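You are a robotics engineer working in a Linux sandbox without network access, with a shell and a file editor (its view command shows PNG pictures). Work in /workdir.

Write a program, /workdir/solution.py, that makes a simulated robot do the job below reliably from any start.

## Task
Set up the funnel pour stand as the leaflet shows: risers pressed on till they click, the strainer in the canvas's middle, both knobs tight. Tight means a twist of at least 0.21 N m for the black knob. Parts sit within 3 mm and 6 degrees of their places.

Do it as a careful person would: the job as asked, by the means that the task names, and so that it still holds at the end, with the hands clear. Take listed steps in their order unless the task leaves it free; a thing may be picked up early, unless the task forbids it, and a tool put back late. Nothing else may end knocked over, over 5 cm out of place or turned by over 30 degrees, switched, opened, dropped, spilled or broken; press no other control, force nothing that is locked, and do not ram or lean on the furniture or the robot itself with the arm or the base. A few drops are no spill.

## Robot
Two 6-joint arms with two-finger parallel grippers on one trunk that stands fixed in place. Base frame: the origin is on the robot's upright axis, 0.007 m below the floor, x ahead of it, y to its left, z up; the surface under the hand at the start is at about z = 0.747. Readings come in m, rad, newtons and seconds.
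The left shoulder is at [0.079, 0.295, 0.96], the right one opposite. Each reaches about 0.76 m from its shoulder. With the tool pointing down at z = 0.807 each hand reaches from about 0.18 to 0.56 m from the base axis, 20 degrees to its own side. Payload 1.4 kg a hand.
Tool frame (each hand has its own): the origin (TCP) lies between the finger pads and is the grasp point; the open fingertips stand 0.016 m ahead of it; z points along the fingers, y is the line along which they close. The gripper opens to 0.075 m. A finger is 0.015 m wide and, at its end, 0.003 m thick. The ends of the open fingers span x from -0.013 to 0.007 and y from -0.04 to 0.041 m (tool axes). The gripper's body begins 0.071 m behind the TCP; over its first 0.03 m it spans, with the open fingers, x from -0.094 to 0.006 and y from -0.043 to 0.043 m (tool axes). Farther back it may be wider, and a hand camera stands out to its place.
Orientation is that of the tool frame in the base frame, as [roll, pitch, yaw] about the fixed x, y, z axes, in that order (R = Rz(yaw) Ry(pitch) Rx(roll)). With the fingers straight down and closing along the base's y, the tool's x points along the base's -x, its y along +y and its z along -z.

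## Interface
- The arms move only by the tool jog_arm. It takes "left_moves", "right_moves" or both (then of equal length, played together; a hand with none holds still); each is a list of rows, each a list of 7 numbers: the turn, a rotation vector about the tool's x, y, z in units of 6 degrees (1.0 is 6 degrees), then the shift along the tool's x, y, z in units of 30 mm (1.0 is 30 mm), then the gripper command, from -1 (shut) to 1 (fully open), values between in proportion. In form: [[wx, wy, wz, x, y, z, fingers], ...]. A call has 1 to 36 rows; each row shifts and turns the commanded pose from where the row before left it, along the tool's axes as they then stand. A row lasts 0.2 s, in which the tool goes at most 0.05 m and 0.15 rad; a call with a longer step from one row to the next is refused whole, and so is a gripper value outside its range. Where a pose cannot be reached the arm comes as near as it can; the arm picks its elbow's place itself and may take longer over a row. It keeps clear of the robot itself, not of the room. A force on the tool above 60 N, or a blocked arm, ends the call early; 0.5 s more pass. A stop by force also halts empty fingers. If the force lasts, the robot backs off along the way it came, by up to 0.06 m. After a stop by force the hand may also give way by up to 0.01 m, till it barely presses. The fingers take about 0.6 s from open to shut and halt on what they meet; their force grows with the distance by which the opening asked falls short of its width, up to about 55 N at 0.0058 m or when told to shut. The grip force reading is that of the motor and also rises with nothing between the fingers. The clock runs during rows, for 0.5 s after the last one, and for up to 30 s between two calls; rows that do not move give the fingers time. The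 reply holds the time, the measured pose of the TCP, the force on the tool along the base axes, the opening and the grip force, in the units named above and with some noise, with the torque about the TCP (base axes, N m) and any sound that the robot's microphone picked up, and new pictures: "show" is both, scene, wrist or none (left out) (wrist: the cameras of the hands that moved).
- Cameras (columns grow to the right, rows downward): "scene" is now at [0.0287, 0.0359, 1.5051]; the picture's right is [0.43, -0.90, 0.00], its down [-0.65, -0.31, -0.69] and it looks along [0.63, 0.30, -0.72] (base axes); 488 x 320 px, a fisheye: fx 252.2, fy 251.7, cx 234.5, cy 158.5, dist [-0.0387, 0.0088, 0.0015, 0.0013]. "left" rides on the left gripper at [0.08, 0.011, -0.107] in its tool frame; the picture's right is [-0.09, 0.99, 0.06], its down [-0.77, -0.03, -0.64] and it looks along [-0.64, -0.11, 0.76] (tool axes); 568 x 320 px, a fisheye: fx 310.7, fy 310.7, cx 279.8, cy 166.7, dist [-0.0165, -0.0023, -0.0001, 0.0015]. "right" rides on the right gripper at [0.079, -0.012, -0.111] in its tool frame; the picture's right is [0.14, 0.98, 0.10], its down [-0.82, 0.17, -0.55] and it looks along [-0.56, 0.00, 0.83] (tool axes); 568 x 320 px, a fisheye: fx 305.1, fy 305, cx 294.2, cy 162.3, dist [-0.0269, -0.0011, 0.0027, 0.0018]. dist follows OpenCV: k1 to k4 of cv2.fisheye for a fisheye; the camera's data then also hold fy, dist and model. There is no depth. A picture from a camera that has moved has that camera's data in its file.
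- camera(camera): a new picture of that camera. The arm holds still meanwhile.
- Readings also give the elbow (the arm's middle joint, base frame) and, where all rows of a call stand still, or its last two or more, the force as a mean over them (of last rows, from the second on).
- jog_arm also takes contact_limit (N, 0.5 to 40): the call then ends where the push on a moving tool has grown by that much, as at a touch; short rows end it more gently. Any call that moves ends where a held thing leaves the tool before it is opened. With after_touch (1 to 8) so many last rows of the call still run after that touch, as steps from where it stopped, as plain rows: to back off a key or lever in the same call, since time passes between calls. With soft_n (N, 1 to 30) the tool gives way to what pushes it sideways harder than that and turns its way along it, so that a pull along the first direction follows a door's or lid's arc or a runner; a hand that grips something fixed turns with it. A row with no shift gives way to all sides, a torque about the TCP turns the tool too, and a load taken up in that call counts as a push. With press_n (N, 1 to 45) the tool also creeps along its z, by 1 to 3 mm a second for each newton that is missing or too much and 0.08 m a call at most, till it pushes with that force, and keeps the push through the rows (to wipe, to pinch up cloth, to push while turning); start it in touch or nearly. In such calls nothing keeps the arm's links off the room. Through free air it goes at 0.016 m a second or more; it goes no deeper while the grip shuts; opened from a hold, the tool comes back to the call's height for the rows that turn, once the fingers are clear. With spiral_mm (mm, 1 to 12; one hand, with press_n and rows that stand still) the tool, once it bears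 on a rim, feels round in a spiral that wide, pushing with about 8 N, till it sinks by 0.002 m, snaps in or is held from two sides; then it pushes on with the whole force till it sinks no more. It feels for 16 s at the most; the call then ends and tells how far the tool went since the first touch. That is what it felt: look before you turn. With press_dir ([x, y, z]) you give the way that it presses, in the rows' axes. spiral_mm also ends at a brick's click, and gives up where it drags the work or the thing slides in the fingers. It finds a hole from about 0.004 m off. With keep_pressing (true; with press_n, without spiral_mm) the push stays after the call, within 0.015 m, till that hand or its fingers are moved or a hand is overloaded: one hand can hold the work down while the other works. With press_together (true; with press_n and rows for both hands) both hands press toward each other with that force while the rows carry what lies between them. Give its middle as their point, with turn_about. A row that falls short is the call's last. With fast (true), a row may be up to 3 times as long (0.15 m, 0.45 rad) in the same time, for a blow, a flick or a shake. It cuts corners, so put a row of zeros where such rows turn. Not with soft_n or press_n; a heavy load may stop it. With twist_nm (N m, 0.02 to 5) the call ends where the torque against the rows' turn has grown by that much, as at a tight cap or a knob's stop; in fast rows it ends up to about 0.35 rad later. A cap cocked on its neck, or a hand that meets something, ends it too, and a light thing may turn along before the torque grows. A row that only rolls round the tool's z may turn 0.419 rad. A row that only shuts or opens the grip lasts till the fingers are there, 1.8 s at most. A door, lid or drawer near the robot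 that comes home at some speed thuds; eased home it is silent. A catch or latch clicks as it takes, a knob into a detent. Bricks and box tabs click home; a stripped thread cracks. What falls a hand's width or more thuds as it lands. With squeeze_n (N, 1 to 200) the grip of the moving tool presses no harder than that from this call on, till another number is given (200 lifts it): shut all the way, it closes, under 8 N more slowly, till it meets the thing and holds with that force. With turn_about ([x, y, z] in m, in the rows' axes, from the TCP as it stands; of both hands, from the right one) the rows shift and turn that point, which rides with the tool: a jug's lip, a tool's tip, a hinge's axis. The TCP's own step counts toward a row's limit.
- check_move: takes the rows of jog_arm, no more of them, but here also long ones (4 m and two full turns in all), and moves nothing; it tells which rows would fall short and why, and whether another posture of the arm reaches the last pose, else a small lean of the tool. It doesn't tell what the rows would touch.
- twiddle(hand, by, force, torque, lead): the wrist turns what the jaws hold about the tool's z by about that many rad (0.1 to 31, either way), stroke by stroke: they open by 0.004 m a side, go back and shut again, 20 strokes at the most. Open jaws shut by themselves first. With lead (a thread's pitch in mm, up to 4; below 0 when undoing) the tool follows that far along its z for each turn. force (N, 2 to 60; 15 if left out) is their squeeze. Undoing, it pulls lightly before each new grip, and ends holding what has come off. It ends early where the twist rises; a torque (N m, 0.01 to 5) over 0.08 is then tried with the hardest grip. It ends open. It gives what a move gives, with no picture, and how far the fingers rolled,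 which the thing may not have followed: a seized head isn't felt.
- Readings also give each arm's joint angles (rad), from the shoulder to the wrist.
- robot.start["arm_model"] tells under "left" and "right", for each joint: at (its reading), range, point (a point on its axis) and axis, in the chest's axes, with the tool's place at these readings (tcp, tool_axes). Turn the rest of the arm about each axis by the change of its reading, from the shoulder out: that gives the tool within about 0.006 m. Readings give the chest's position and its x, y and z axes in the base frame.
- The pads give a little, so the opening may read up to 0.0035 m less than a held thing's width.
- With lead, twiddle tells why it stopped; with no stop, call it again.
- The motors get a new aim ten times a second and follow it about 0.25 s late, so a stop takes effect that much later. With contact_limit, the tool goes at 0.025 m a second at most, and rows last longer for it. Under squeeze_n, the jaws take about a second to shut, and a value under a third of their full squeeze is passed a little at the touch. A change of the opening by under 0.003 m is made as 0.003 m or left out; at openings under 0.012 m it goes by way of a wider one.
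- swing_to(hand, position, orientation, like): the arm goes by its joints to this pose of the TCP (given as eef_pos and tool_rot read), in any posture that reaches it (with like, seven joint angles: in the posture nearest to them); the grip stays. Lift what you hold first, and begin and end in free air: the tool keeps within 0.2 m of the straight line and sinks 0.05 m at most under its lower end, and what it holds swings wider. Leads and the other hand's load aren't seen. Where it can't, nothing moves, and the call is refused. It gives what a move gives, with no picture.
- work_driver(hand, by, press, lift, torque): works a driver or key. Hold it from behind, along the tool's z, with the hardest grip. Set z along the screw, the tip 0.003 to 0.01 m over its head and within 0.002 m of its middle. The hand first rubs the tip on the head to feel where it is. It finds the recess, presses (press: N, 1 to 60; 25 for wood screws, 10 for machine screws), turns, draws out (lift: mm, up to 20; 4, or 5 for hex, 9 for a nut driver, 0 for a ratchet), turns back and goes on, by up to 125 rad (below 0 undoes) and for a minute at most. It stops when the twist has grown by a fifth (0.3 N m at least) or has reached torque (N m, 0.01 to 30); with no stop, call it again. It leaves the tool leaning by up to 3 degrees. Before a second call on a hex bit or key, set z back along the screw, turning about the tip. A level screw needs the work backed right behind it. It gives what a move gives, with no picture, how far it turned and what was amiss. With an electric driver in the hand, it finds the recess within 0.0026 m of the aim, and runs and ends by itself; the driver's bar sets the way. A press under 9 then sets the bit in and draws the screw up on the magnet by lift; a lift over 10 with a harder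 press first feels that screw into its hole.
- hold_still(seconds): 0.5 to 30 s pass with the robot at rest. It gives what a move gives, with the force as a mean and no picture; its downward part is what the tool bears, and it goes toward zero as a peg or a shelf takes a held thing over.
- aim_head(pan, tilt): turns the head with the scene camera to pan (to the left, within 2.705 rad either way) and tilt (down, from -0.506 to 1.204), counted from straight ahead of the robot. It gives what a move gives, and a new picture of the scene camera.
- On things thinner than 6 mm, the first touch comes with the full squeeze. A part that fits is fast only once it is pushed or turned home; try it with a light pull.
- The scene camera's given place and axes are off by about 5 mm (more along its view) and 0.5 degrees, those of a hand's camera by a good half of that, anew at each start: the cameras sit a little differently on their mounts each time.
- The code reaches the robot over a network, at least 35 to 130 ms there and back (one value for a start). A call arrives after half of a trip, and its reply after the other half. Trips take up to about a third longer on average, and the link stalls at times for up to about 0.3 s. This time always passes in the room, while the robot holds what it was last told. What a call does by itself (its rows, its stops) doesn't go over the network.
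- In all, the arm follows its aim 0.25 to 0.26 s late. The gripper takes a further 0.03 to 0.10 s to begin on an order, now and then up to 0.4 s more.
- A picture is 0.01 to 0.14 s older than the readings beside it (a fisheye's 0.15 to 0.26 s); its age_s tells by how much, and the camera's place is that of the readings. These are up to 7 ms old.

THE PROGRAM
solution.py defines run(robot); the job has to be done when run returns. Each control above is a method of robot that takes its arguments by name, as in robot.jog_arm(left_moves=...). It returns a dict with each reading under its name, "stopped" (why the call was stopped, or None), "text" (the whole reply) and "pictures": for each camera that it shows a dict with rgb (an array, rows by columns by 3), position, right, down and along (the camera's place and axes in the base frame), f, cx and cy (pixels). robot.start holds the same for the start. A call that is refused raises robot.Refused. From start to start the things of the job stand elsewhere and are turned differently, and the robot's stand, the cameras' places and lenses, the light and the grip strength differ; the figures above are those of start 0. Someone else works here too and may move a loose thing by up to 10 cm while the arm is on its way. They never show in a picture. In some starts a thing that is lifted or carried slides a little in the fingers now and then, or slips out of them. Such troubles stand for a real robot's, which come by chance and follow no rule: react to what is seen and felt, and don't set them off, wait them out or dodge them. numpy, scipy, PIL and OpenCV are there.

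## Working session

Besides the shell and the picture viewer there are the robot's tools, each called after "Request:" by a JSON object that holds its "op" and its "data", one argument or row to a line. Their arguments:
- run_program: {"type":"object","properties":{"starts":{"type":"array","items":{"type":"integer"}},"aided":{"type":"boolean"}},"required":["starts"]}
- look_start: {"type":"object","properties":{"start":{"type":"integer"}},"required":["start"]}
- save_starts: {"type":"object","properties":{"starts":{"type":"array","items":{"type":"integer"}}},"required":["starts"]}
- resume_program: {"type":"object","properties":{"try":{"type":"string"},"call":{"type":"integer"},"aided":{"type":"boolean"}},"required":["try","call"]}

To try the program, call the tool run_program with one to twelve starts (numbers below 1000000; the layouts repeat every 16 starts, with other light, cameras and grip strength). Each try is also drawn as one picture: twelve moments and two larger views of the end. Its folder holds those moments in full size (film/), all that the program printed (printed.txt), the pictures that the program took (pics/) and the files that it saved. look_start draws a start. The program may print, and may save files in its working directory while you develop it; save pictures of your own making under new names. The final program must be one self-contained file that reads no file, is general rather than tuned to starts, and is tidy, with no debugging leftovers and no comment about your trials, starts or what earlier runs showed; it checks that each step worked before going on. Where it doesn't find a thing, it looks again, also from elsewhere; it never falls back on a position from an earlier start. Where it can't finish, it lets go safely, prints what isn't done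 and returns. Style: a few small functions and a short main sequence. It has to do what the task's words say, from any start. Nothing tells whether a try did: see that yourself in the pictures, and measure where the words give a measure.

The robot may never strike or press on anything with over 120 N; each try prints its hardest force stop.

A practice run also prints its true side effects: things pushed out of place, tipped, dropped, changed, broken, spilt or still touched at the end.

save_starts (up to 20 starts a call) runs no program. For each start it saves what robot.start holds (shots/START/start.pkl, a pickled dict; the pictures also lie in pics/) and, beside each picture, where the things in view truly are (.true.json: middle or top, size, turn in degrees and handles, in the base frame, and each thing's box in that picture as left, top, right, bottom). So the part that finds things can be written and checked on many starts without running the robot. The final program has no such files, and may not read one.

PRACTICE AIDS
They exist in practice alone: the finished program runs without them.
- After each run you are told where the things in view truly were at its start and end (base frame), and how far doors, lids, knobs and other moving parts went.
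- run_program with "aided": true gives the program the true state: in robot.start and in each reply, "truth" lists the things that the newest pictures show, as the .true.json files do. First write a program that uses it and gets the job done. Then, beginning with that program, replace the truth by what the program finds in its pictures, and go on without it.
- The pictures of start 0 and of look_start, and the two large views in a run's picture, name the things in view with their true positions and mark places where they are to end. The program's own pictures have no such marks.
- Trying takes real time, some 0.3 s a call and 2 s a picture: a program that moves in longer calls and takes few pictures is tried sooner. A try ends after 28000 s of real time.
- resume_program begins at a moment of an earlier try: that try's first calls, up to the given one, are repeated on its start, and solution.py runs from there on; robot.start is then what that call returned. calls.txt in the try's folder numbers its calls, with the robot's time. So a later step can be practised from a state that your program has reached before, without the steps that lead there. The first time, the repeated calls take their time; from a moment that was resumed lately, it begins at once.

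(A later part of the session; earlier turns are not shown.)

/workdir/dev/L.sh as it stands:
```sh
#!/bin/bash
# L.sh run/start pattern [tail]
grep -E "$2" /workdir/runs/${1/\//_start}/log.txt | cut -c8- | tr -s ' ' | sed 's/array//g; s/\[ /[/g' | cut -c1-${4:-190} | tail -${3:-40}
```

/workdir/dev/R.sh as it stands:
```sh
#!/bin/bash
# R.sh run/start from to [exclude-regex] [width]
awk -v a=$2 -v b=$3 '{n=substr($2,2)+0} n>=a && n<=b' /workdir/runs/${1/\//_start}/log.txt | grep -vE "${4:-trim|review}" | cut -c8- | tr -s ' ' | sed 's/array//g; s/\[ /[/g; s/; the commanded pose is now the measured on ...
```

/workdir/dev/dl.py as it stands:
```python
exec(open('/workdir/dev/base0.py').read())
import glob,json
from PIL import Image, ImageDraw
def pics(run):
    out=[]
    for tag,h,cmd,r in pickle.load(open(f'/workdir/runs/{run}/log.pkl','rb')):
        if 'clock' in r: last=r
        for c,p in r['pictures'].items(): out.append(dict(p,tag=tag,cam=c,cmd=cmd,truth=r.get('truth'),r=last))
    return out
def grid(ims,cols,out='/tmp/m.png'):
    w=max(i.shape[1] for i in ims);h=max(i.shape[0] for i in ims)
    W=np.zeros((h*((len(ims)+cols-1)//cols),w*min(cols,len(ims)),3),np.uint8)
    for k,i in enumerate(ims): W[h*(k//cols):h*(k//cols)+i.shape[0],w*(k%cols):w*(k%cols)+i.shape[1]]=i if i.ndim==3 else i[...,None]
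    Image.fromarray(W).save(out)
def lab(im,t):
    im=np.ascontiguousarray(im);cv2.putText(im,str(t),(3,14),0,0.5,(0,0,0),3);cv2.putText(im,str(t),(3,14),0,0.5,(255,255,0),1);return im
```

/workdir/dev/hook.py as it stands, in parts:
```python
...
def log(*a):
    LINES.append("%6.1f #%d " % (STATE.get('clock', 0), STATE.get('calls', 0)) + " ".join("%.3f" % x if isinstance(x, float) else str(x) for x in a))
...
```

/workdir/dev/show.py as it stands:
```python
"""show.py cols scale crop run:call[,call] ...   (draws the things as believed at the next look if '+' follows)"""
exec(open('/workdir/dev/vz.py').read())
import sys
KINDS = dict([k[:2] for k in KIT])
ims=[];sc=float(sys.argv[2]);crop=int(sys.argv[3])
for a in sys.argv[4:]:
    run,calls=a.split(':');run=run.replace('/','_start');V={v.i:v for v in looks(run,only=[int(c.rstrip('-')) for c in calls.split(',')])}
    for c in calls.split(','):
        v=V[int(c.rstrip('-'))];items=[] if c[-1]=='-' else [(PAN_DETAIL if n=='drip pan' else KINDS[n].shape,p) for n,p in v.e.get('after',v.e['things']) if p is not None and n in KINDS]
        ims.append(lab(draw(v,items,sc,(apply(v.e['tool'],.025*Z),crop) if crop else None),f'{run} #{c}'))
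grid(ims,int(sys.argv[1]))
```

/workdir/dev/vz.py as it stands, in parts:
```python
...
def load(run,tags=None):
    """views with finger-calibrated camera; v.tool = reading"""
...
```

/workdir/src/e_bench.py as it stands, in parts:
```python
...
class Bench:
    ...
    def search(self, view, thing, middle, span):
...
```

```bash
cd /workdir && for s in 0 1 4 5 6 8 9 11 12 13 14; do echo "== $s $(tail -1 runs/047_start$s/log.txt | cut -c1-14)"; python3 - <<EOF
import re
on=False;n=0
for l in open('runs/047_start$s/log.txt'):
    l=re.sub(r'\s+',' ',l[7:]).replace('[ ','[')
    if 'plan bridge' in l:
        g=re.search(r'spot (\d+) arm (\d) grip (\d+)',l).groups()
        if int(g[2])<39: last=g
    if 'SNAP holding bridge' in l: on=True;n=0;print(' ',l.split()[0],last[1:])
    if on:
        if ' felt ' in l:
            n+=1;lf=l
            if n==1:print('    ',l[:130])
        if 'swing 0' in l and n: print('     taps',n,lf[lf.index('TRUE'):][:70]);n=0
        if 'check' in l: print('    ',l[:150])
        if 'SETBACK' in l: print('    ',l[:60])
    if 'DONE bridge' in l: break
EOF
done
```

```text
== 0 2988.6 #1913 c
  #1073 ('1', '17')
     #1096 felt [0. 0. 0.] [0.5 0.7 -2.2 -15.9 6.2 -1.1] TRUE [2.6 3.4 141. ] tilt 4 yaw -0 ERR [-1.1 -2.3 2. ] 
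     taps 1 TRUE [2.6 3.4 141. ] tilt 4 yaw -0 ERR [-1.1 -2.3 2. ] 
     #1120 check bridge 0.640 0.654 1.978 [0.7 -1.2 -1.1 0.1 -7.1 -3. ] TRUE [0.9 1.1 133. ] tilt 0 yaw 0 ERR [0.1 -0.8 4.8] 
== 1 2568.5 #1590 c
  #343 ('0', '1')
     #359 felt [0. 0. 0.] [-0.3 0.7 15.3 -22.1 7.1 0.9] TRUE [9.8 -2. 158. ] tilt 4 yaw -178 ERR [-9.3 3. 2.6] 
     taps 6 TRUE [1.8 -2.2 142. ] tilt 4 yaw -179 ERR [-2. 2.2 1.6] 
     #446 check bridge 0.497 0.609 10.452 [-0.4 -1.9 2.5 50.1 7.7 10.8] TRUE [2.9 -1.3 141. ] tilt 4 yaw -179 ERR [-2.4 -1.9 -10.4] 
  #458 ('0', '2')
     #472 felt [0. 0. 0.] [-0.6 0.9 13.3 -27.3 -15.5 1.3] TRUE [15. -0.6 155. ] tilt 3 yaw -180 ERR [-15.1 1.7 0.8] 
     taps 12 TRUE [-0.2 -2. 142. ] tilt 4 yaw -179 ERR [-2.3 4.4 2. ] 
     #602 check bridge 0.357 0.535 7.249 [1.9 -5.3 2.2 13.8 3.7 9.6] TRUE [4. -0.4 141. ] tilt 4 yaw -179 ERR [-0.9 -3.2 -8.2] 
  #615 ('0', '3')
     #635 felt [0. 0. 0.] [-0.3 0.7 13.1 -20.9 -1.6 -0.3] TRUE [-2.2 -1.8 158. ] tilt 4 yaw -180 ERR [2.7 2.9 -0.6] 
     taps 7 TRUE [-3. 0.3 142. ] tilt 4 yaw -180 ERR [3.8 1.7 1. ] 
     #711 check bridge 0.598 0.622 2.687 [0.1 -1.3 -1.4 -5.7 -0.5 4.9] TRUE [1. -0.1 133. ] tilt 0 yaw -180 ERR [-5. -2.4 -0.3] 
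== 4 2351.4 #1360 c
  #524 ('1', '1')
     #548 felt [0. 0. 0.] [-1.1 -2.5 1.6 27.4 -1.7 0.8] TRUE [-0.8 -4. 143. ] tilt 4 yaw -180 ERR [0.4 1. 2.9] 
     taps 1 TRUE [-0.8 -4. 143. ] tilt 4 yaw -180 ERR [0.4 1. 2.9] 
     #564 check bridge 0.621 0.637 2.805 [1.6 0.5 -0.8 5.9 -0.9 4.4] TRUE [0. 0. 133.] tilt 0 yaw -180 ERR [-2.6 -0.7 1.2] 
== 5 1541.5 #946 cp
  #272 ('0', '1')
     #292 felt [0. 0. 0.] [-1.1 1.7 8.8 -30. -9.2 4.4] TRUE [-13.9 1.7 150. ] tilt 2 yaw 180 ERR [13.5 -0.1 2.2] 
     #480 SETBACK bridge the bridge doesn't go in 
  #487 ('0', '1')
     #512 felt [0. 0. 0.] [0.2 0.6 8.9 -11.9 11.6 -0.4] TRUE [0.6 5. 158. ] tilt 4 yaw -178 ERR [0.5 -4.1 -3.2] 
     taps 2 TRUE [-1.5 4.2 155. ] tilt 2 yaw -178 ERR [1.3 -4.1 -2.5] 
     #546 check bridge 0.146 0.623 13.516 [5.1 1.6 3.4 -33.8 1.5 36.2] TRUE [-1.3 6.2 142. ] tilt 4 yaw -178 ERR [-0.3 -3.7 -4.5] 
  #558 ('0', '1')
     #561 SETBACK bridge the stand isn't where it was seen 
  #568 ('0', '1')
     #571 SETBACK bridge the stand isn't where it was seen 
     #656 SETBACK bridge the bridge isn't to be found 
     #752 SETBACK bridge the bridge isn't to be found 
     #848 SETBACK bridge the bridge isn't to be found 
     #944 SETBACK bridge the bridge isn't to be found 
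== 6 3383.1 #2058 c
  #970 ('1', '10')
     #987 felt [0. 0. 0.] [-0.3 1.4 7.3 -23.7 26.4 -6.2] TRUE [1.6 2.8 147. ] tilt 2 yaw -0 ERR [-0.6 -0.2 8.1] 
     taps 1 TRUE [1.6 2.8 147. ] tilt 2 yaw -0 ERR [-0.6 -0.2 8.1] 
     #1011 check bridge 0.190 0.316 22.412 [11.6 -17.2 -2.4 -20.3 5.8 -13.1] TRUE [18.1 56.6 19. ] tilt 166 yaw 178 ERR [-19.5 -58.6 117.2] 
     #1014 check bridge 0.201 0.307 7.424 [6.7 2.5 -0.9 3.1 8.1 -1.6] TRUE [18.1 56.6 19. ] tilt 166 yaw 178 ERR [-17.2 -57.8 117.6] 
  #1048 ('1', '6')
     #1065 felt [0. 0. 0.] [0.1 0.6 -1.1 -32.8 15.2 2.5] TRUE [-1. 0.2 143. ] tilt 173 yaw -0 ERR [0.5 1.2 -1.5] 
     taps 1 TRUE [-1. 0.2 143. ] tilt 173 yaw -0 ERR [0.5 1.2 -1.5] 
     #1084 check bridge 0.546 0.558 1.942 [0.6 0.9 -1.1 2.9 -14.8 -2.2] TRUE [-1. 0.2 133. ] tilt 180 yaw -0 ERR [0.1 -1.8 1.3] 
== 8 1856.4 #1126 c
  #194 ('0', '1')
     #217 felt [0. 0. 0.] [0.1 3.2 -0.4 2.7 -0.8 -2.8] TRUE [0.1 3. 143. ] tilt 4 yaw 179 ERR [0.9 0.5 1. ] 
     taps 1 TRUE [0.1 3. 143. ] tilt 4 yaw 179 ERR [0.9 0.5 1. ] 
     #236 check bridge 0.601 0.614 2.579 [0.9 -0.6 -0.9 -6.7 -13.3 -2.9] TRUE [1. -0. 133.] tilt 0 yaw 179 ERR [-4.5 -0.2 0.6] 
== 9 2642.6 #1538 c
  #522 ('1', '1')
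     #539 felt [0. 0. 0.] [0.5 1.5 0.8 -28.8 17.8 -3.3] TRUE [0.8 2.9 142. ] tilt 4 yaw -180 ERR [-0.9 -1.4 1.1] 
     taps 1 TRUE [0.8 2.9 142. ] tilt 4 yaw -180 ERR [-0.9 -1.4 1.1] 
     #558 check bridge 0.570 0.585 2.609 [-0.3 1.1 -0.6 -7.8 -9.8 -3.2] TRUE [-1. 0.3 133. ] tilt 0 yaw -180 ERR [2.4 0. -0.1] 
== 11 3389.2 #1792 c
  #377 ('0', '1')
     #393 felt [0. 0. 0.] [-0.9 1. -5.9 -13.9 -6.5 5.8] TRUE [-1. 1. 133.] tilt 0 yaw -179 ERR [0.9 -0.5 4.8] 
     taps 1 TRUE [-1. 1. 133.] tilt 0 yaw -179 ERR [0.9 -0.5 4.8] 
     #411 check bridge 0.445 0.616 7.672 [3.8 -4.8 3. 8.6 12.2 1.1] TRUE [0. 0. 133.] tilt 0 yaw -179 ERR [4.3 2.1 6.9] 
  #425 ('0', '2')
     #440 felt [0. 0. 0.] [-1.3 1.3 10.2 -8.9 -26.4 2.1] TRUE [4. 1. 151.] tilt 1 yaw -179 ERR [-4.9 0.2 0.4] 
     taps 2 TRUE [-3. 1. 142.] tilt 4 yaw -179 ERR [0.5 2.2 2.7] 
     #472 check bridge 0.601 0.617 2.512 [1.9 -1. -0.9 -1.2 8.8 -0.3] TRUE [0. 1. 133.] tilt 0 yaw 180 ERR [-0.3 -3.9 -1.8] 
== 12 3659.3 #2327 c
  #1176 ('1', '26')
     #1195 felt [0. 0. 0.] [1.5 3.3 12.5 -5.5 18.8 -5.3] TRUE [3.5 3.6 155. ] tilt 2 yaw -0 ERR [-2.5 -0.9 -0.4] 
     taps 2 TRUE [1.5 3.8 142. ] tilt 4 yaw -0 ERR [0.2 -0.3 0.2] 
     #1225 check bridge 0.629 0.641 2.335 [0.9 0.9 -1.7 1. -6. 1.8] TRUE [-1. 0.1 133. ] tilt 0 yaw 0 ERR [3.5 -0.6 -1.5] 
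== 13 2668.2 #1686 c
  #470 ('0', '1')
     #473 SETBACK bridge the stand isn't where it was seen 
  #480 ('0', '1')
     #483 SETBACK bridge the stand isn't where it was seen 
  #519 ('0', '3')
     #536 felt [0. 0. 0.] [1.1 -1.4 10.3 24.6 12.3 -3. ] TRUE [4. -0.9 149. ] tilt 1 yaw 0 ERR [-3.5 -1.2 4.3] 
     taps 11 TRUE [-0. 0. 141.] tilt 3 yaw 0 ERR [-3.7 -1.9 0.7] 
     #665 check bridge 0.635 0.646 2.122 [0.2 -1.6 -0.4 4.3 0.4 4.3] TRUE [1. 1. 133.] tilt 0 yaw 0 ERR [1.3 0.9 0.9] 
== 14 1643.7 #962 cp
  #340 ('0', '2')
     #352 felt [0. 0. 0.] [0.7 -0.7 11.4 26.3 8.9 -3.5] TRUE [3.6 -2.2 152. ] tilt 1 yaw -1 ERR [-3.6 0.7 2.8] 
     #385 SETBACK bridge the stand isn't where it was seen 
  #392 ('0', '2')
     #413 felt [0. 0. 0.] [2.5 -2.8 6.8 20.5 23.9 5.1] TRUE [-1.5 -2.4 142. ] tilt 4 yaw -0 ERR [3.5 -0. 6.3] 
     taps 1 TRUE [-1.5 -2.4 142. ] tilt 4 yaw -0 ERR [3.5 -0. 6.3] 
     #437 check bridge 0.428 0.621 13.021 [2.1 -0.9 6.2 -38.4 11.8 17.5] TRUE [0.7 -2.9 141. ] tilt 4 yaw 1 ERR [-5.4 4.2 -4.2] 
  #451 ('0', '3')
     #467 felt [0. 0. 0.] [2.2 -1.7 8.6 20.7 4.9 1.3] TRUE [5.1 0.2 149. ] tilt 1 yaw -0 ERR [-3.6 -2. 3.5] 
     taps 4 TRUE [4.3 -1. 135. ] tilt 1 yaw -0 ERR [-2.7 -0. 2.8] 
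     #516 check bridge 0.614 0.637 3.309 [1.1 0.2 -2.6 2.6 3.6 3.3] TRUE [1.2 -0.7 133. ] tilt 0 yaw -0 ERR [-0.3 0.1 1.8] 
```

```bash
cd /workdir && dev/R.sh 047/14 530 703 "trim|review|plan|hold|anchor" 150 | tail -32; for s in 0 1 4 6 8 9 11 12 13; do echo "== $s $(grep -E ' (pull|tight|arc) ' runs/047_start$s/log.txt | awk '{if($3=="pull") printf "p%.0f/%.2f/%.2f ",$4,$5,$6; else if($3=="arc") printf "%s arc%s ",$2,$4; else printf "%s T%s | ",$2,$4}')"; done
```

```text
#530 at grasp [-1. -0.4 -1.4 -3.2 1.3 -5.1]
#531 gripped 0.029 0.029
#533 arc 5 [3.7 0.3 2.6 inf inf inf inf inf inf inf inf inf inf inf inf inf]
#536 line [4.6 -2.8 43.2 -17.7 -20.5 -5.4] TRUE [129. -3.1 186. ] tilt 1 yaw -68 ERR [0.4 0.4 1.7]
#538 line [0.9 1.2 21. -4.7 -10.8 0.4] TRUE [126.1 0.4 162. ] tilt 1 yaw -68 ERR [-0.3 0.8 3.5]
#544 felt [0 0 0] [0.5 -0.3 6.5 -3. 6.6 -0.6] TRUE [125.4 -0.8 149. ] tilt 0 yaw -68 ERR [0.1 0.5 2. ]
#546 anew TRUE [124.2 -0.1 153. ] tilt 0 yaw -68 ERR [-1.1 -2.2 0.8]
#561 felt [0. 0. 0.] [2.2 -0.5 2.6 34.5 -19.7 9.4] TRUE [126.3 -4.7 149. ] tilt 2 yaw -67 ERR [0.8 3.9 -1.9]
#567 pull 12.632 0.185 0.531 TRUE [125.2 0.2 161. ] tilt 1 yaw -112 ERR [-1.1 -4. -0.4] TRUE [-1. -0.2 139. ] tilt 3 yaw -0 ERR [1. 0.2 -4.5]
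#586 stroke [0.15, 0.13, 0.16, 0.16] 0.029 TRUE [124.2 -0.1 148. ] tilt 1 yaw -157 ERR [-1.4 -2.3 -0.7]
#595 stroke [0.15, 0.15, 0.15, 0.17] 0.029 TRUE [124.2 -0.1 148. ] tilt 0 yaw 158 ERR [-1.1 -2.6 -1.5]
#608 stroke [0.13, 0.15, 0.13, 0.18] 0.029 TRUE [126.9 1.6 148. ] tilt 2 yaw 114 ERR [-3.8 -0.2 -5. ]
#620 stroke [0.15, 0.17, 0.15, 0.16] 0.029 TRUE [123.2 -0.3 148. ] tilt 1 yaw 69 ERR [-0.7 -2.6 -0.5]
#630 stroke [0.13, 0.14, 0.1, 0.12] 0.029 TRUE [124.4 -1. 148. ] tilt 1 yaw 24 ERR [-1.8 -2.2 -2. ]
#646 stroke [0.11, 0.11, 0.13, 0.1] 0.029 TRUE [123.2 -0.3 148. ] tilt 1 yaw -21 ERR [-0.1 -3.1 -1.6]
#657 stroke [0.17, 0.12, 0.13, 0.15] 0.029 TRUE [124.2 -0.1 148. ] tilt 1 yaw -66 ERR [-1.8 -2. -3.8]
#669 stroke [0.17, 0.14, 0.16, 0.17] 0.029 TRUE [124.4 -1. 147. ] tilt 0 yaw -112 ERR [2. -5.1 7.7]
#679 stroke [0.09, 0.15, 0.1, 0.13] 0.029 TRUE [124.2 -0.1 147. ] tilt 1 yaw -157 ERR [-1.4 -1.9 -2.8]
#692 stroke [0.16, 0.15, 0.13, 0.16] 0.029 TRUE [126.4 -0.6 147. ] tilt 0 yaw 158 ERR [-1.7 -2.4 3.8]
#700 > jog_arm stopped in row 6 (right hand): the held thing left the tool
#701 SETBACK knob stopped in row 6 (right hand): the held thing left the tool
== 0 #1141 arc9 p12/0.24/0.65 #1433 T148 | #1459 arc9 p10/0.30/0.47 #1766 T153 | 
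== 1 #736 arc13 p10/0.23/0.60 #979 T144 | #1006 arc5 p13/0.21/0.22 #1451 T151 | 
== 4 #633 arc9 p11/0.31/0.57 #926 T148 | #954 arc13 p12/0.26/0.33 #1206 T144 | 
== 6 #1161 arc5 p14/0.22/0.62 #1602 T152 | #1674 arc13 p12/0.22/0.43 #1915 T143 | 
== 8 #256 arc13 p10/0.37/0.61 #508 T144 | #535 arc5 p8/0.20/0.61 #989 T152 | 
== 9 #576 arc9 p13/0.16/0.53 #900 T147 | #918 arc5 p6/0.24/0.57 #1384 T151 | 
== 11 #500 arc13 p9/0.24/0.62 #741 T144 | #766 arc13 p10/0.19/0.28 #1003 T144 | 
== 12 #1248 arc5 p14/0.23/0.62 #1697 T152 | #1717 arc5 p9/0.11/0.45 #2176 T151 | 
== 13 #689 arc13 p12/0.24/0.58 #946 T143 | #973 arc5 p10/0.23/0.51 #1395 T151 | 
```

```bash
cd /workdir && cat dev/rd.py; python3 dev/rd.py 047_start14 right 690 708 knob | cut -c1-200; dev/R.sh 047/14 692 712 "review" 170
```

```text
exec(open('/workdir/dev/vz.py').read())
import sys
np.set_printoptions(precision=1,suppress=True,linewidth=200)
L=pickle.load(open('/workdir/runs/%s/log.pkl'%sys.argv[1].replace('/','_start'),'rb'));h=sys.argv[2];a,b=map(int,sys.argv[3:5])
for e in L:
    r=e['r']
    if a<=e['i']<=b and h+'_eef_pos' in r:
        T=[(np.array(t['centre'])*1000,t['yaw'],t['tilt']) for t in r.get('truth') or [] if len(sys.argv)>5 and sys.argv[5] in t['name'] and norm(np.array(t['centre'])-r[h+'_eef_pos'])<.1]
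        print(e['i'],e['n'][:5],'t%.1f'%r['clock'],np.array(r[h+'_eef_pos'])*1000,'F',np.array(r[h+'_wrist_force']),'M',r[h+'_moment'],'w',r[h+'_gripper_width'],r[h+'_gripper_force'],*T[:1])
690 jog_a t1179.2 [481.6 152.7 905.2] F [10.8  9.   3.3] M [-0.15, 0.16, 0.15] w 0.0287 29.1 (array([485., 153., 889.]), -102.0, 0)
691 jog_a t1180.8 [480.1 154.  905.3] F [ 1.4 -0.6 -0.6] M [-0.06, -0.01, 0.13] w 0.0287 28.7 (array([486., 154., 889.]), -113.0, 1)
692 jog_a t1182.5 [479.4 154.6 904.6] F [ -8.7 -13.   -0.7] M [0.02, -0.1, 0.16] w 0.0287 29.0 (array([486., 154., 889.]), -125.0, 0)
693 jog_a t1183.9 [480.4 153.7 905.2] F [2.  1.5 0.7] M [-0.04, 0.0, -0.01] w 0.0548 0.0 (array([486., 153., 889.]), -125.0, 0)
694 jog_a t1186.9 [487.3 153.2 905.7] F [-12.2 -10.1  -1.7] M [0.04, -0.04, -0.12] w 0.0548 0.0 (array([486., 153., 889.]), -125.0, 0)
695 swing t1187.8 [486.6 153.5 906.3] F [-10.5  -8.   -3.5] M [0.03, -0.09, 0.0] w 0.0548 0.0 (array([486., 153., 889.]), -125.0, 0)
696 jog_a t1189.3 [486.2 152.2 901.6] F [-6.4 -4.  -0.3] M [0.13, 0.07, 0.0] w 0.0548 0.0 (array([486., 153., 889.]), -125.0, 0)
697 jog_a t1190.7 [486.8 151.7 901.3] F [-3.6 -2.9  1.7] M [0.09, 0.07, 0.0] w 0.0548 0.0 (array([486., 153., 889.]), -125.0, 0)
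698 jog_a t1192.1 [486.9 150.5 896.2] F [-4.3 -2.8  1. ] M [0.11, 0.05, -0.03] w 0.0548 0.1 (array([486., 153., 889.]), -125.0, 0)
699 jog_a t1193.9 [485.3 148.4 890.6] F [-7.7 -7.1  1.2] M [0.06, 0.09, 0.01] w 0.0351 28.9 (array([486., 153., 889.]), -125.0, 0)
700 jog_a t1196.7 [490.3 149.5 896.5] F [0.4 1.  0.8] M [-0.1, 0.0, 0.03] w 0.0302 28.6 (array([492., 148., 889.]), -137.0, 3)
701 swing t1197.5 [491.  148.9 896.2] F [1.4 0.9 0.5] M [-0.14, -0.04, -0.01] w 0.0302 28.4 (array([492., 148., 889.]), -137.0, 3)
702 swing t1198.3 [491.2 148.8 896.2] F [-0.1 -1.2  1.2] M [-0.12, 0.04, 0.0] w 0.0302 29.1 (array([492., 148., 889.]), -137.0, 3)
703 jog_a t1200.1 [492.2 147.  917.5] F [-12.7 -12.3  -5.6] M [0.15, -0.17, 0.01] w 0.0299 28.2 (array([493., 146., 910.]), -137.0, 4)
704 jog_a t1207.4 [ 161.7 -545.2  997.5] F [ 3.3 -6.6  0.8] M [-0.13, -0.06, 0.06] w 0.029 28.9 (array([ 165., -548.,  987.]), 92.0, 20)
705 swing t1208.2 [ 162.5 -546.7  996.8] F [ 0.5 -0.3 -1.3] M [-0.03, 0.01, 0.03] w 0.029 29.1 (array([ 165., -548.,  986.]), 92.0, 20)
706 aim_h t1209.8 [ 162.7 -547.   996.7] F [-0.4  0.5 -1.4] M [-0.04, -0.02, 0.04] w 0.029 28.8 (array([ 165., -549.,  986.]), 92.0, 20)
707 aim_h t1211.5 [ 162.7 -547.   996.7] F [ 0.6 -1.  -0.8] M [-0.02, 0.04, 0.01] w 0.029 28.9 (array([ 165., -549.,  986.]), 92.0, 20)
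#692 stroke [0.16, 0.15, 0.13, 0.16] 0.029 TRUE [126.4 -0.6 147. ] tilt 0 yaw 158 ERR [-1.7 -2.4 3.8]
#696 trim (0, 1, 0) [-1. -2.6 -8.7 -6.2 11.1 2.3] [0.1 -1.5 -3.9] [-0.5 1.1 0.6 1.1 1.5 -1.4]
#697 trim (0, 1, 0) [0.1 -1.5 -3.9 2.2 2.9 1.7] [-0.4 -1.2 -3.8] [-0.5 1.3 0.3 1.4 1.7 -1.6]
#698 trim (0, 1, 0) [-0.4 -1.2 -3.8 4.1 6.2 1.5] [-1.1 0.8 1.5] [-0.5 1.2 0.1 1.5 1. -1.7]
#700 > jog_arm stopped in row 6 (right hand): the held thing left the tool
#701 SETBACK knob stopped in row 6 (right hand): the held thing left the tool
#707 survey drip pan 0.512 [0.4 -0. 0.8] [0. -0. 1.]
#708 hold 0.246 [-0.2 0.2 -2.7 -0.4 -361.9 0.5]
#708 plan knob take [0. inf] put [0.5 0.1] total inf spot 0 arm 0 grip 0 inf [0.3 -0.6 -0.7] [0.9 0.3 -0.4] [0.4 0.1 0.9]
#708 SETBACK knob no hand can bring the knob to its place
#711 hold 0.430 [-1. 0.4 -1.4 18.9 89.5 -11.4]
```

```bash
cd /workdir && dev/R.sh 047/6 1085 1104 "review|trim" 170; echo; dev/L.sh 047/11 "purple" 200 150| head -24
```

```text
#1087 locate knob 0.612 (([1.1, 1. , -0.6]), ([0., 0., 1.]))
#1087 plan knob take [0. 1.2] put [1.4 0.3] total 1.789 spot 0 arm 1 grip 5 1.234 [0.3 -0.4 -0.9] [0.4 -0.3 -0.9] [0.5 0.1 0.9]
#1090 refit knob 0.000 [0. 0. 0. 0. 0. 0.]
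#1090 SETBACK knob the knob isn't where it was seen
#1096 survey drip pan 0.558 [0.5 0.3 0.8] [0. 0. 1.]
#1099 locate knob 0.650 (([-8.8, 2.2, -3.8]), ([0., 0., 1.]))
#1099 plan knob take [0. 1.9] put [1.4 0.3] total 2.424 spot 0 arm 1 grip 5 1.870 [0.3 -0.4 -0.9] [0.4 -0.3 -0.9] [0.5 0.1 0.9]
#1104 refit knob 0.000 [0. 0. 0. 0. 0. 0.]
#1104 SETBACK knob the knob isn't where it was seen

#1158 hunt purple funnel [0.2 0.4 0.7] 0.063 [0.2 0.3 0.7]
#1161 locate purple funnel 0.190 (([-12.3, -6.4, 0. ]), ([-0., -0., 1.]))
#1164 locate purple funnel 0.168 (([-10.2, -7.8, 0.8]), ([-0., 0., 1.]))
#1167 hunt purple funnel [0.5 -0.3 0.7] 0.178 [0.4 -0.3 0.7]
#1170 hunt purple funnel [0.2 -0.3 0.7] 0.136 [0.4 -0.3 0.8]
#1173 hunt purple funnel [0.5 -0.1 0.7] 0.159 [0.6 -0.3 0.7]
#1176 hunt purple funnel [0.2 -0.1 0.7] 0.069 [0.2 -0.3 0.7]
#1179 hunt purple funnel [0.5 0.1 0.7] 0.119 [0.4 0.2 0.7]
#1182 hunt purple funnel [0.2 0.1 0.7] 0.083 [0.4 0.2 0.7]
#1185 hunt purple funnel [0.5 0.4 0.7] 0.075 [0.6 0.3 0.7]
#1189 hunt purple funnel [0.2 0.4 0.7] 0.066 [0.2 0.3 0.7]
#1192 locate purple funnel 0.192 (([-2.8, 1.2, -0.2]), ([-0., -0., 1.]))
#1195 locate purple funnel 0.160 (([-1.1, 0.1, -0.2]), ([-0., 0., 1.]))
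#1195 SETBACK purple funnel the purple funnel isn't to be found
#1204 hunt purple funnel [0.5 0.1 0.7] 0.078 [0.3 0.1 0.7]
#1207 hunt purple funnel [0.2 0.1 0.7] 0.072 [0.4 0.3 0.7]
#1210 hunt purple funnel [0.5 -0.1 0.7] 0.099 [0.7 -0.1 0.7]
#1213 hunt purple funnel [0.2 -0.1 0.7] 0.068 [0.2 -0.3 0.7]
#1216 hunt purple funnel [0.5 0.4 0.7] 0.074 [0.6 0.3 0.7]
#1220 hunt purple funnel [0.2 0.4 0.7] 0.058 [0.2 0.3 0.7]
#1223 hunt purple funnel [0.5 -0.3 0.7] 0.185 [0.4 -0.3 0.7]
#1226 hunt purple funnel [0.2 -0.3 0.7] 0.052 [0.4 -0.4 0.7]
#1229 locate purple funnel 0.181 (([-1.2, 0.8, -0.2]), ([0., 0., 1.]))
#1232 locate purple funnel 0.158 (([-0.9, 0.9, -0.2]), ([-0., 0., 1.]))
```

```bash
cd /workdir && dev/L.sh 047/11 "purple|TIGHT" 400 150| head -24; python3 dev/show.py 2 1.4 0 047/6:1087,1090 047/11:1009,1012
```

```text
#6 survey purple funnel 0.380 [0.7 -0.3 0.8] [-0.8 0.5 0.3]
#58 locate purple funnel 0.313 (([-14.9, 50. , 1.3]), ([-0.8, -0.5, 0.3]))
#62 locate purple funnel 0.296 (([5.4, -6.8, 1.4]), ([-0.9, -0.1, 0.3]))
#65 hunt purple funnel [0.5 -0.3 0.7] 0.073 [0.4 -0.3 0.7]
#68 hunt purple funnel [0.5 -0.1 0.7] 0.072 [0.6 -0.1 0.7]
#71 hunt purple funnel [0.5 0.1 0.7] 0.071 [0.6 0.1 0.7]
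#74 hunt purple funnel [0.2 -0.3 0.7] 0.063 [0.4 -0.3 0.7]
#77 hunt purple funnel [0.2 -0.1 0.7] 0.079 [0.4 -0.3 0.7]
#80 hunt purple funnel [0.2 0.1 0.7] 0.120 [0.3 0.2 0.7]
#83 hunt purple funnel [0.5 0.4 0.7] 0.084 [0.5 0.5 0.7]
#86 hunt purple funnel [0.2 0.4 0.7] 0.117 [0.4 0.5 0.7]
#89 locate purple funnel 0.132 (([103.8, 55.4, -8.8]), ([-0.7, -0.7, 0.3]))
#92 locate purple funnel 0.066 (([109.8, 50. , -8.8]), ([-0.7, -0.7, 0.3]))
#328 TIGHT 2.981 (1, 0, np.float64(-0.012360415046983373))
#1009 hunt purple funnel [0.5 0.1 0.7] 0.103 [0.3 0.2 0.7]
#1012 hunt purple funnel [0.2 0.1 0.7] 0.085 [0.4 0.1 0.7]
#1015 hunt purple funnel [0.5 -0.1 0.7] 0.144 [0.6 -0.3 0.7]
#1018 hunt purple funnel [0.2 -0.1 0.7] 0.110 [0.3 -0.3 0.7]
#1021 hunt purple funnel [0.5 0.4 0.7] 0.096 [0.5 0.3 0.7]
#1024 hunt purple funnel [0.2 0.4 0.7] 0.121 [0.1 0.4 0.7]
#1027 hunt purple funnel [0.5 -0.3 0.7] 0.146 [0.6 -0.3 0.7]
#1030 hunt purple funnel [0.2 -0.3 0.7] 0.055 [0.3 -0.2 0.7]
#1033 locate purple funnel 0.119 (([104.8, -80. , -9.6]), ([-0.9, 0. , 0.3]))
#1033 TIGHT 1.616 (2, 1, np.float64(0.006706633050942561))
```

View /tmp/m.png

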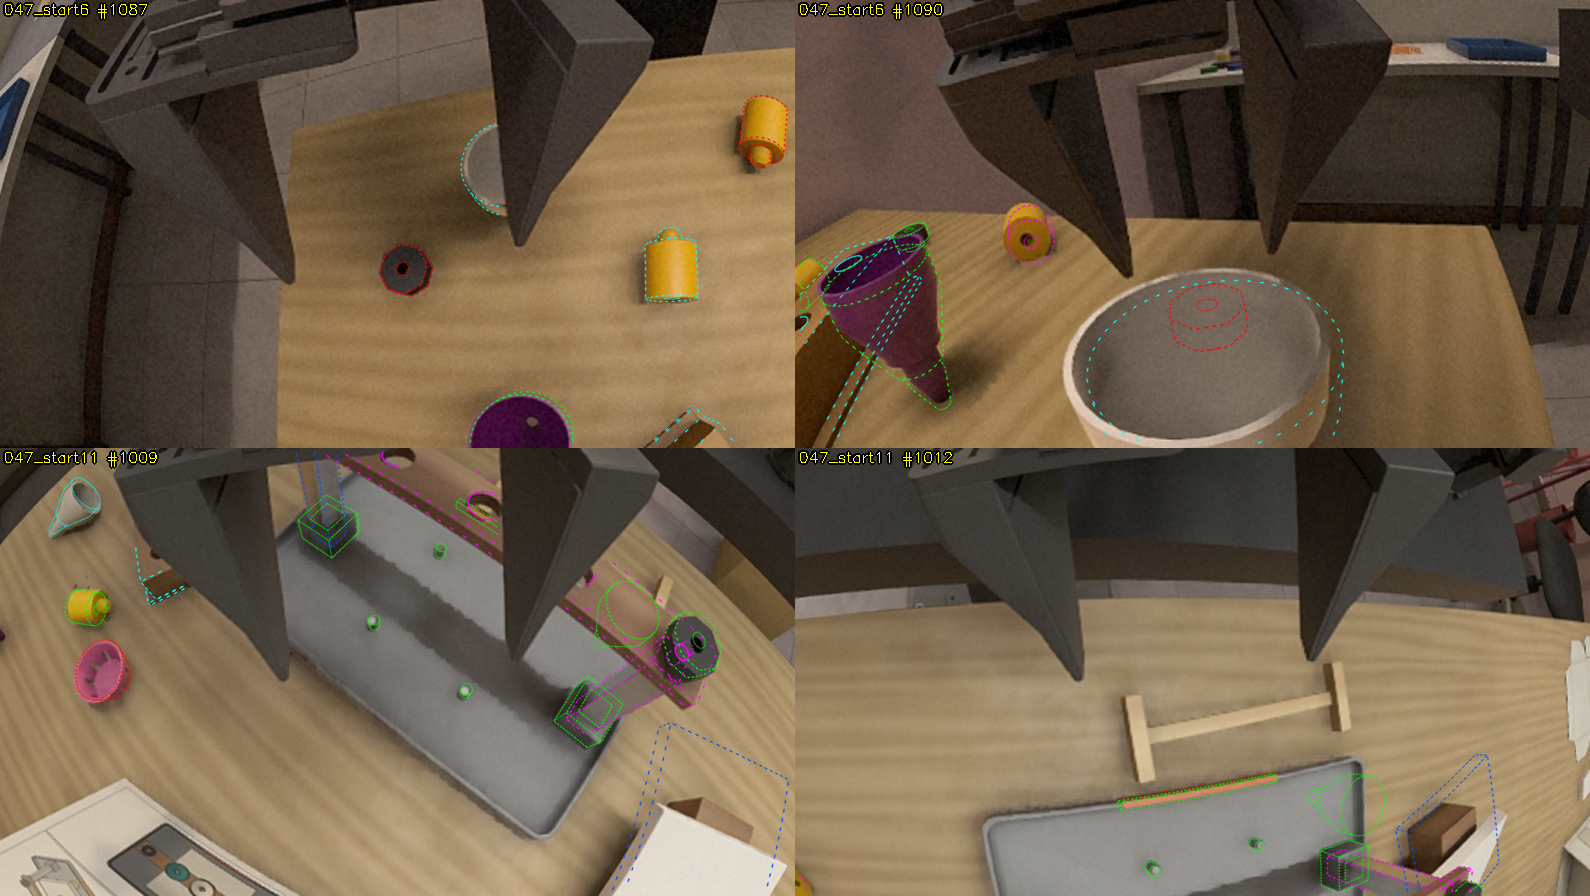

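```bash
cd /workdir && python3 dev/show.py 2 1.4 0 047/11:58,62 047/12:205,218 2>&1 | tail -2; dev/R.sh 047/12 172 236 "review|trim|plan" 150 | head -30; dev/L.sh 047/3 "post|TIGHT" 400 130| grep -v "hunt\|plan" | head -24
```

```text
      ~^^^^^^^^^^^^^^^^^^^^
KeyError: 205
#172 anchor 0.486 [1.1 1.1 -1.3 -2.1 -0.7 1.4] None
#172 check post 0.428 0.464 2.092 [-1.8 0.4 -0.3 -0. -0.4 16.6] TRUE [-125. 0. 8.] tilt 0 yaw 180 ERR [1. -0.9 0.8]
#172 DONE post TRUE [-125. 0. 8.] tilt 0 yaw 180 ERR [0. 0. 0.5]
#172 SNAP post
#175 locate post 0.630 (([-3.4, 0.6, -2.5]), ([0.1, -1. , -0. ]))
#178 refit post 0.520 [0.4 -1. -4. 9.9 2.5 -5. ]
#181 refit post 0.509 [-0.8 0.5 0.7 4.6 3.4 -0.4]
#189 table 0.477 -4.710
#191 at grasp [0.2 0.5 -1.9 -13.7 6.7 1. ]
#192 gripped 0.019 0.019
#194 hold 0.493 [-0.2 0. 0.6 0.7 7.3 0.4]
#194 TIGHT 2.636 (1, 1, np.float64(-0.002578909625787147))
#197 hold 0.516 [-0.2 0.1 -0.1 0.4 1.9 1.2]
#210 locate post 0.558 (([-1.5, 1.1, 2.4]), ([0.9, 0.5, -0. ]))
#215 refit post 0.481 [5.4 -0.9 2.3 2.8 -3. -3.7]
#218 refit post 0.480 [-1.6 -0.4 1.8 -1.1 6. 7.3]
#218 SETBACK post the post lies the other way round
#224 survey drip pan 0.574 [0.6 -0.1 0.8] [-0. 0. 1.]
#227 locate post 0.575 (([11.3, 9.9, -3.9]), ([0.9, 0.5, -0. ]))
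#232 refit post 0.486 [4. -2.2 3.4 3.1 -3. -2.9]
#235 refit post 0.464 [-0.9 0.8 -0. 1.1 5.3 5.7]
#235 SETBACK post the post lies the other way round
#6 survey post 0.556 [0.3 0.4 0.7] [-0.1 -1. -0. ]
#6 survey post 0.278 [0.4 -0.5 0.7] [-0.1 -1. 0. ]
#48 review post 0.680 [-4.6 -0.3 -0.3]
#92 locate post 0.176 (([51.6, -8.4, -0.3]), ([-0., -1., 0.]))
#95 locate post 0.101 (([-8.7, -59.5, -0.3]), ([0.1, -1. , 0. ]))
#122 locate post 0.255 (([9.6, -83.1, 0.4]), ([-0., -1., -0.]))
#125 locate post 0.232 (([-11.8, -57. , 1.1]), ([-0., -1., 0.]))
#137 locate post 0.671 (([4.6, 6.6, 2. ]), ([-0.1, -1. , -0. ]))
#143 refit post 0.684 [-4.9 -7.9 -0.9 -0. -0. 0.4]
#146 refit post 0.691 [0.2 0. -0.2 -0.4 0. -0.7]
#177 locate post 0.456 (([0.3, 1.3, -4.4]), ([-0., -1., -0.]))
#182 refit post 0.676 [10.4 -5.6 -2. -0.3 -15.7 -17.9]
#185 refit post 0.669 [1.2 -0.3 1. -2.9 -0.2 -0.1]
#197 SNAP holding post
#298 SETBACK post the stand isn't where it was seen
#305 SNAP holding post
#308 SETBACK post the stand isn't where it was seen
#328 locate post 0.530 (([-1.4, 5.1, -26. ]), ([0., -1., 0.]))
#331 refit post 0.695 [6.3 -4.5 -1.9 -2.3 -1.6 -10.9]
#334 refit post 0.668 [1.8 -1.4 0.8 -1.6 -0.4 -0.7]
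#351 SNAP holding post
#392 SETBACK post the stand isn't where it was seen
#399 SNAP holding post
#440 check post 0.475 0.493 1.745 [-0.6 -1.3 -0.8 -7. 0.8 -9.3] TRUE [-125. -1. 7.] tilt 0 yaw -1 ERR [-3.3 1.9 -0. ]
```

```bash
cd /workdir && python3 - <<'EOF'
import pickle,numpy as np
for s in (3,):
    L=pickle.load(open(f'runs/047_start{s}/log.pkl','rb'));last=None
    for e in L:
        T=sorted([(tuple(np.round(t['centre'],2)),t['yaw']//10*10,t['tilt']//10*10) for t in e['r'].get('truth') or [] if 'post' in t['name']])
        if len(T)==2 and T!=last and (e['i']<150 or e['i']>438): print(e['i'],[(tuple(map(float,a)),b,c) for a,b,c in T]); last=T
EOF
python3 dev/show.py 2 1.4 0 047/11:58,62 047/12:215,218 2>&1 | tail -2; ls runs/047_start3/pics | head -8
```

```text
1 [((0.28, 0.37, 0.75), 80.0, 90), ((0.33, 0.34, 0.75), 90.0, 90)]
439 [((0.33, 0.34, 0.75), 90.0, 90), ((0.42, 0.19, 0.82), 80.0, 0)]
000_left.json
000_left.png
000_right.json
000_right.png
000_scene.json
000_scene.png
006_scene.json
006_scene.png
```

View /tmp/m.png

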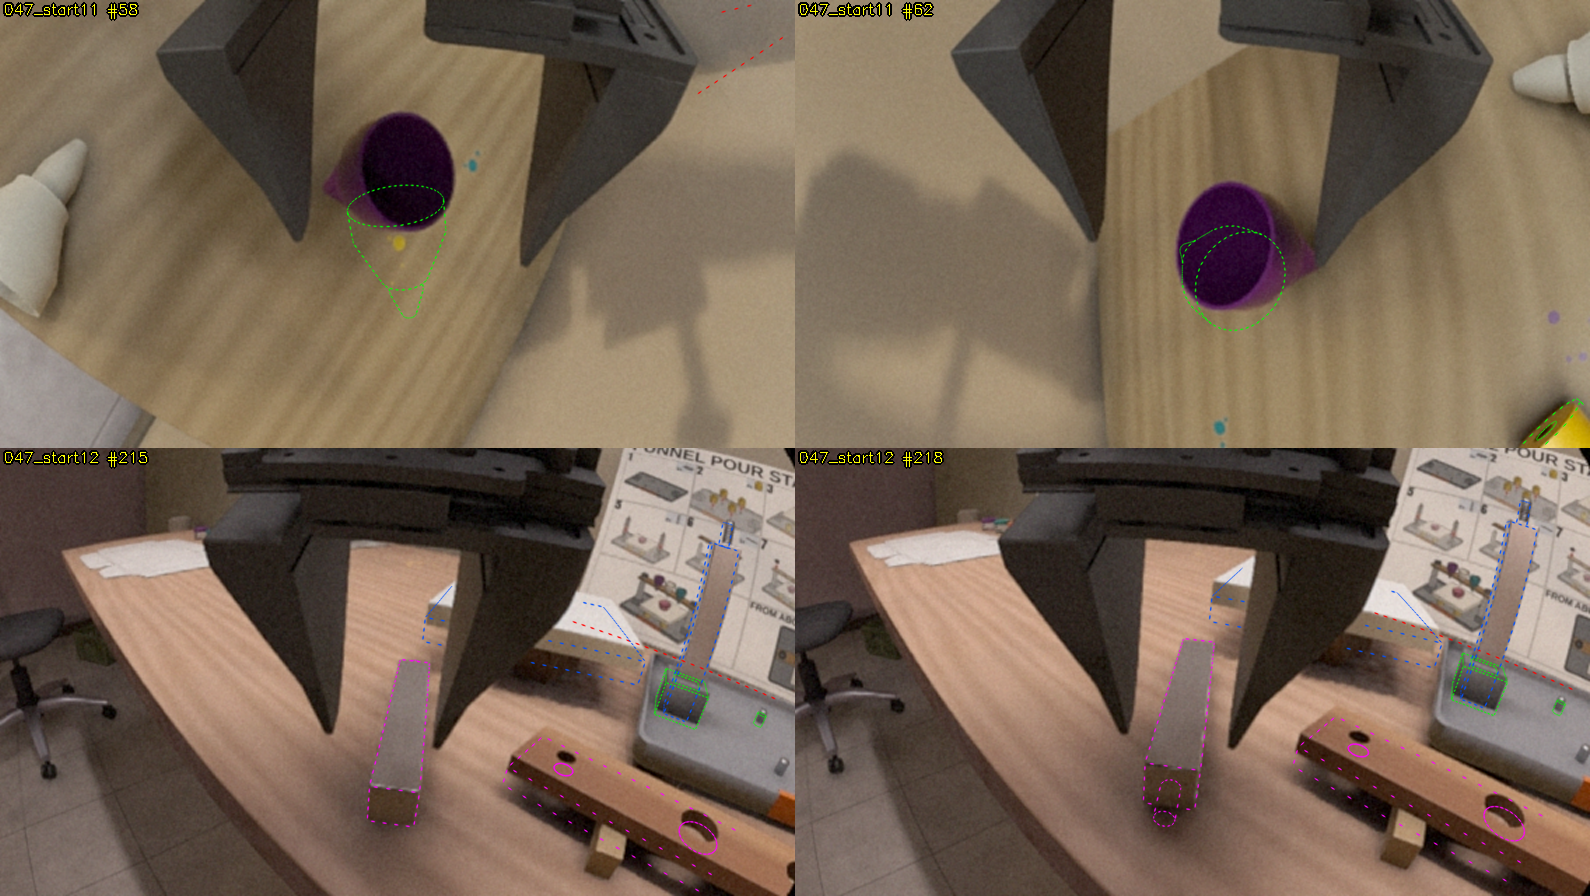

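```bash
cd /workdir && cat dev/vz.py; python3 - <<'EOF'
import pickle,numpy as np
L=pickle.load(open(f'runs/047_start11/log.pkl','rb'));last=None
for e in L[:1100]:
    T=[(tuple(map(float,np.round(t['centre'],3))),t['yaw'],t['tilt']) for t in e['r'].get('truth') or [] if 'purple' in t['name']]
    if T and T!=last : print(e['i'],T); last=T
print([ (e['i'],e['table']) for e in L[:70] if 'table' in e][-2:], [t['centre'] for t in L[0]['r']['truth'] if 'pan' in t['name']])
EOF
```

```text
exec(open('/workdir/dev/dl.py').read())
fk0,ik0=fk,ik
import os
for f in sorted(glob.glob('/workdir/src/[a-y]_*.py')): exec(compile(open(f).read(),f,'exec'))
def draw(view,items,scale=2,crop=None,gamma=0.8,flip=True):
    im=cv2.resize(((view.rgb/255)**gamma*255).astype(np.uint8),None,fx=scale,fy=scale,interpolation=cv2.INTER_CUBIC)
    cols=[(255,0,0),(0,255,0),(0,80,255),(255,0,255),(0,255,255)]
    for k,(sh,T) in enumerate(items):
        _,uv,n,l=view.outline(sh,T)
        for u,nn,ll in zip(uv,n,l):
            t=np.array([nn[1],-nn[0]])*ll*0.2
            a,b=[tuple(int(round(x*16)) for x in (u+s*t+0.5)*scale-0.5) for s in(-1,1)]
            cv2.line(im,a,b,cols[k%5],1,cv2.LINE_AA,4)
    if crop is not None:
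        c=(view.project(np.asarray(crop[0]))+.5)*scale;r=int(crop[1]*scale)
        im=cv2.getRectSubPix(im,(2*r,2*r),(float(int(c[0]))+.5,float(int(c[1]))+.5))
    return np.ascontiguousarray(im[::-1,::-1]) if flip and view.size[0]==568 else im
def tpose(t): return shift(t['centre'])@turn(Z*t['yaw']*DEG)
def rrect(a,b,r,z):
    return np.array([[sx*(a-r)+r*np.cos(t),sy*(b-r)+r*np.sin(t),z] for k,(sx,sy) in enumerate([(1,1),(-1,1),(-1,-1),(1,-1)]) for t in k*np.pi/2+np.linspace(0,np.pi/2,5)])
from scipy.spatial import cKDTree
def bundle(make,par,D,fixed=(),widths=(4,4,3,3,2,2,1.5,1.5,1.2,1.2,1,1),slack=[.02]*3+[.1]*3,sig=3.0):
    """D: list of [views, pose, prior]"""
    keys=[k for k in par if k not in fixed];par=dict(par)
    for w in widths:
        S=make(**par);dP=[]
        for k in keys:
            S2=make(**dict(par,**{k:par[k]+0.002}));d=(S2.points[cKDTree(S2.points).query(S.points)[1]]-S.points)/0.002
            d[norm(d,axis=1)>0.004]=0;dP.append(d)
        tree=cKDTree(S.points);H=np.eye(len(keys))/sig**2;g=np.zeros(len(keys));sc=[]
        for d in D:
            d[1],s,_=fit(d[0],S,d[1],slack,d[2] if len(d)>2 else None,(w,));sc.append(s);T=d[1]
            A=np.zeros((6+len(keys),)*2);A[:6,:6]=np.diag(1/np.square(slack));b=np.zeros(len(A))
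            if len(d)>2:b[:6]=A[:6,:6]@gap(T,d[2])
            for v in d[0]:
                e=Edges(v,S,T,int(2*w+2));B=inv(v.pose)
                if not len(e.uv):continue
                idx=tree.query(e.points)[1]
                J=[e.travel(B@nudged(T,1e-5*x))/1e-5 for x in np.eye(6)]
                J+=[((v.project(apply(T,e.points+0.01*x[idx]))-e.uv)*e.normals).sum(1)/0.01 for x in dP]
                J=np.array(J);m,wt=e.match(np.zeros(len(idx)),w);W=J*wt*e.length/(6*w*w);A+=W@J.T;b+=W@m
            K=A[6:,:6]@inv(A[:6,:6]);H+=A[6:,6:]-K@A[:6,6:];g+=b[6:]-K@b[:6]
        for k,x in zip(keys,np.linalg.solve(H,g)): par[k]=round(float(par[k]+1.5*x),2)
    print(round(np.mean(sc),3),par);return par,sc
def load(run,tags=None):
    """views with finger-calibrated camera; v.tool = reading"""
    P=pics(run);out=[]
    for h in SIDE:
        Q=[p for p in P if p['cam']==h]
        if not Q: continue
        V=[View(p) for p in Q]
        M=[inv(rd(p['r'],h))@v.pose for p,v in zip(Q,V)];given=nudged(M[0],np.median([gap(M[0],m) for m in M],axis=0))
        W=[View(p) for p in Q[:6]]
        for v in W:v.pose=given
        F=fit(W,finger_outline(.075),np.eye(4),[.003]*3+[.004]*3,widths=(12,8,5,2.5,1.3))[0];mount=inv(F)@given
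        for p,v in zip(Q,V):
            v.tool=v.pose@inv(given);v.mount=mount;v.pose=v.tool@mount;v.h=h;v.tag=p['tag'];v.truth=p['truth'];v.r=p['r'];v.cmd=p['cmd']
            v.blockers=hand_blockers(v.tool,p['r'][h+'_gripper_width'])
            if tags is None or p['tag'] in tags: out.append(v)
    return out,P[0]['truth']

def looks(run,tag=None,only=None):
    out=[]
    for e in pickle.load(open('/workdir/runs/%s/log.pkl'%run.replace('/','_start'),'rb')):
        if 'pose' in e and (tag is None or e['tag']==tag) and (only is None or e['i'] in only):
            h=e['k']['camera'];v=View(e['r']['pictures'][h]);v.given=v.pose;v.pose=e['pose'];v.h=h;v.e=e;v.tag=e['tag'];v.i=e['i'];v.truth=e['r'].get('truth');v.blockers=hand_blockers(e['tool'],e['width']);out.append(v)
    return out
def true_pose(t, kind):
    return shift(t['centre']) @ spin(Z, (t['yaw'] + (180 if kind is POST else 0)) * DEG) @ spin(Y, t['tilt'] * DEG) @ shift(-kind.shape.centre[2] * Z)
1 [((0.684, -0.239, 0.764), 61.0, 0)]
[(65, np.float64(0.7325204895851862)), (68, np.float64(0.7325204895851862))] [[0.4, 0.108, 0.748]]
```

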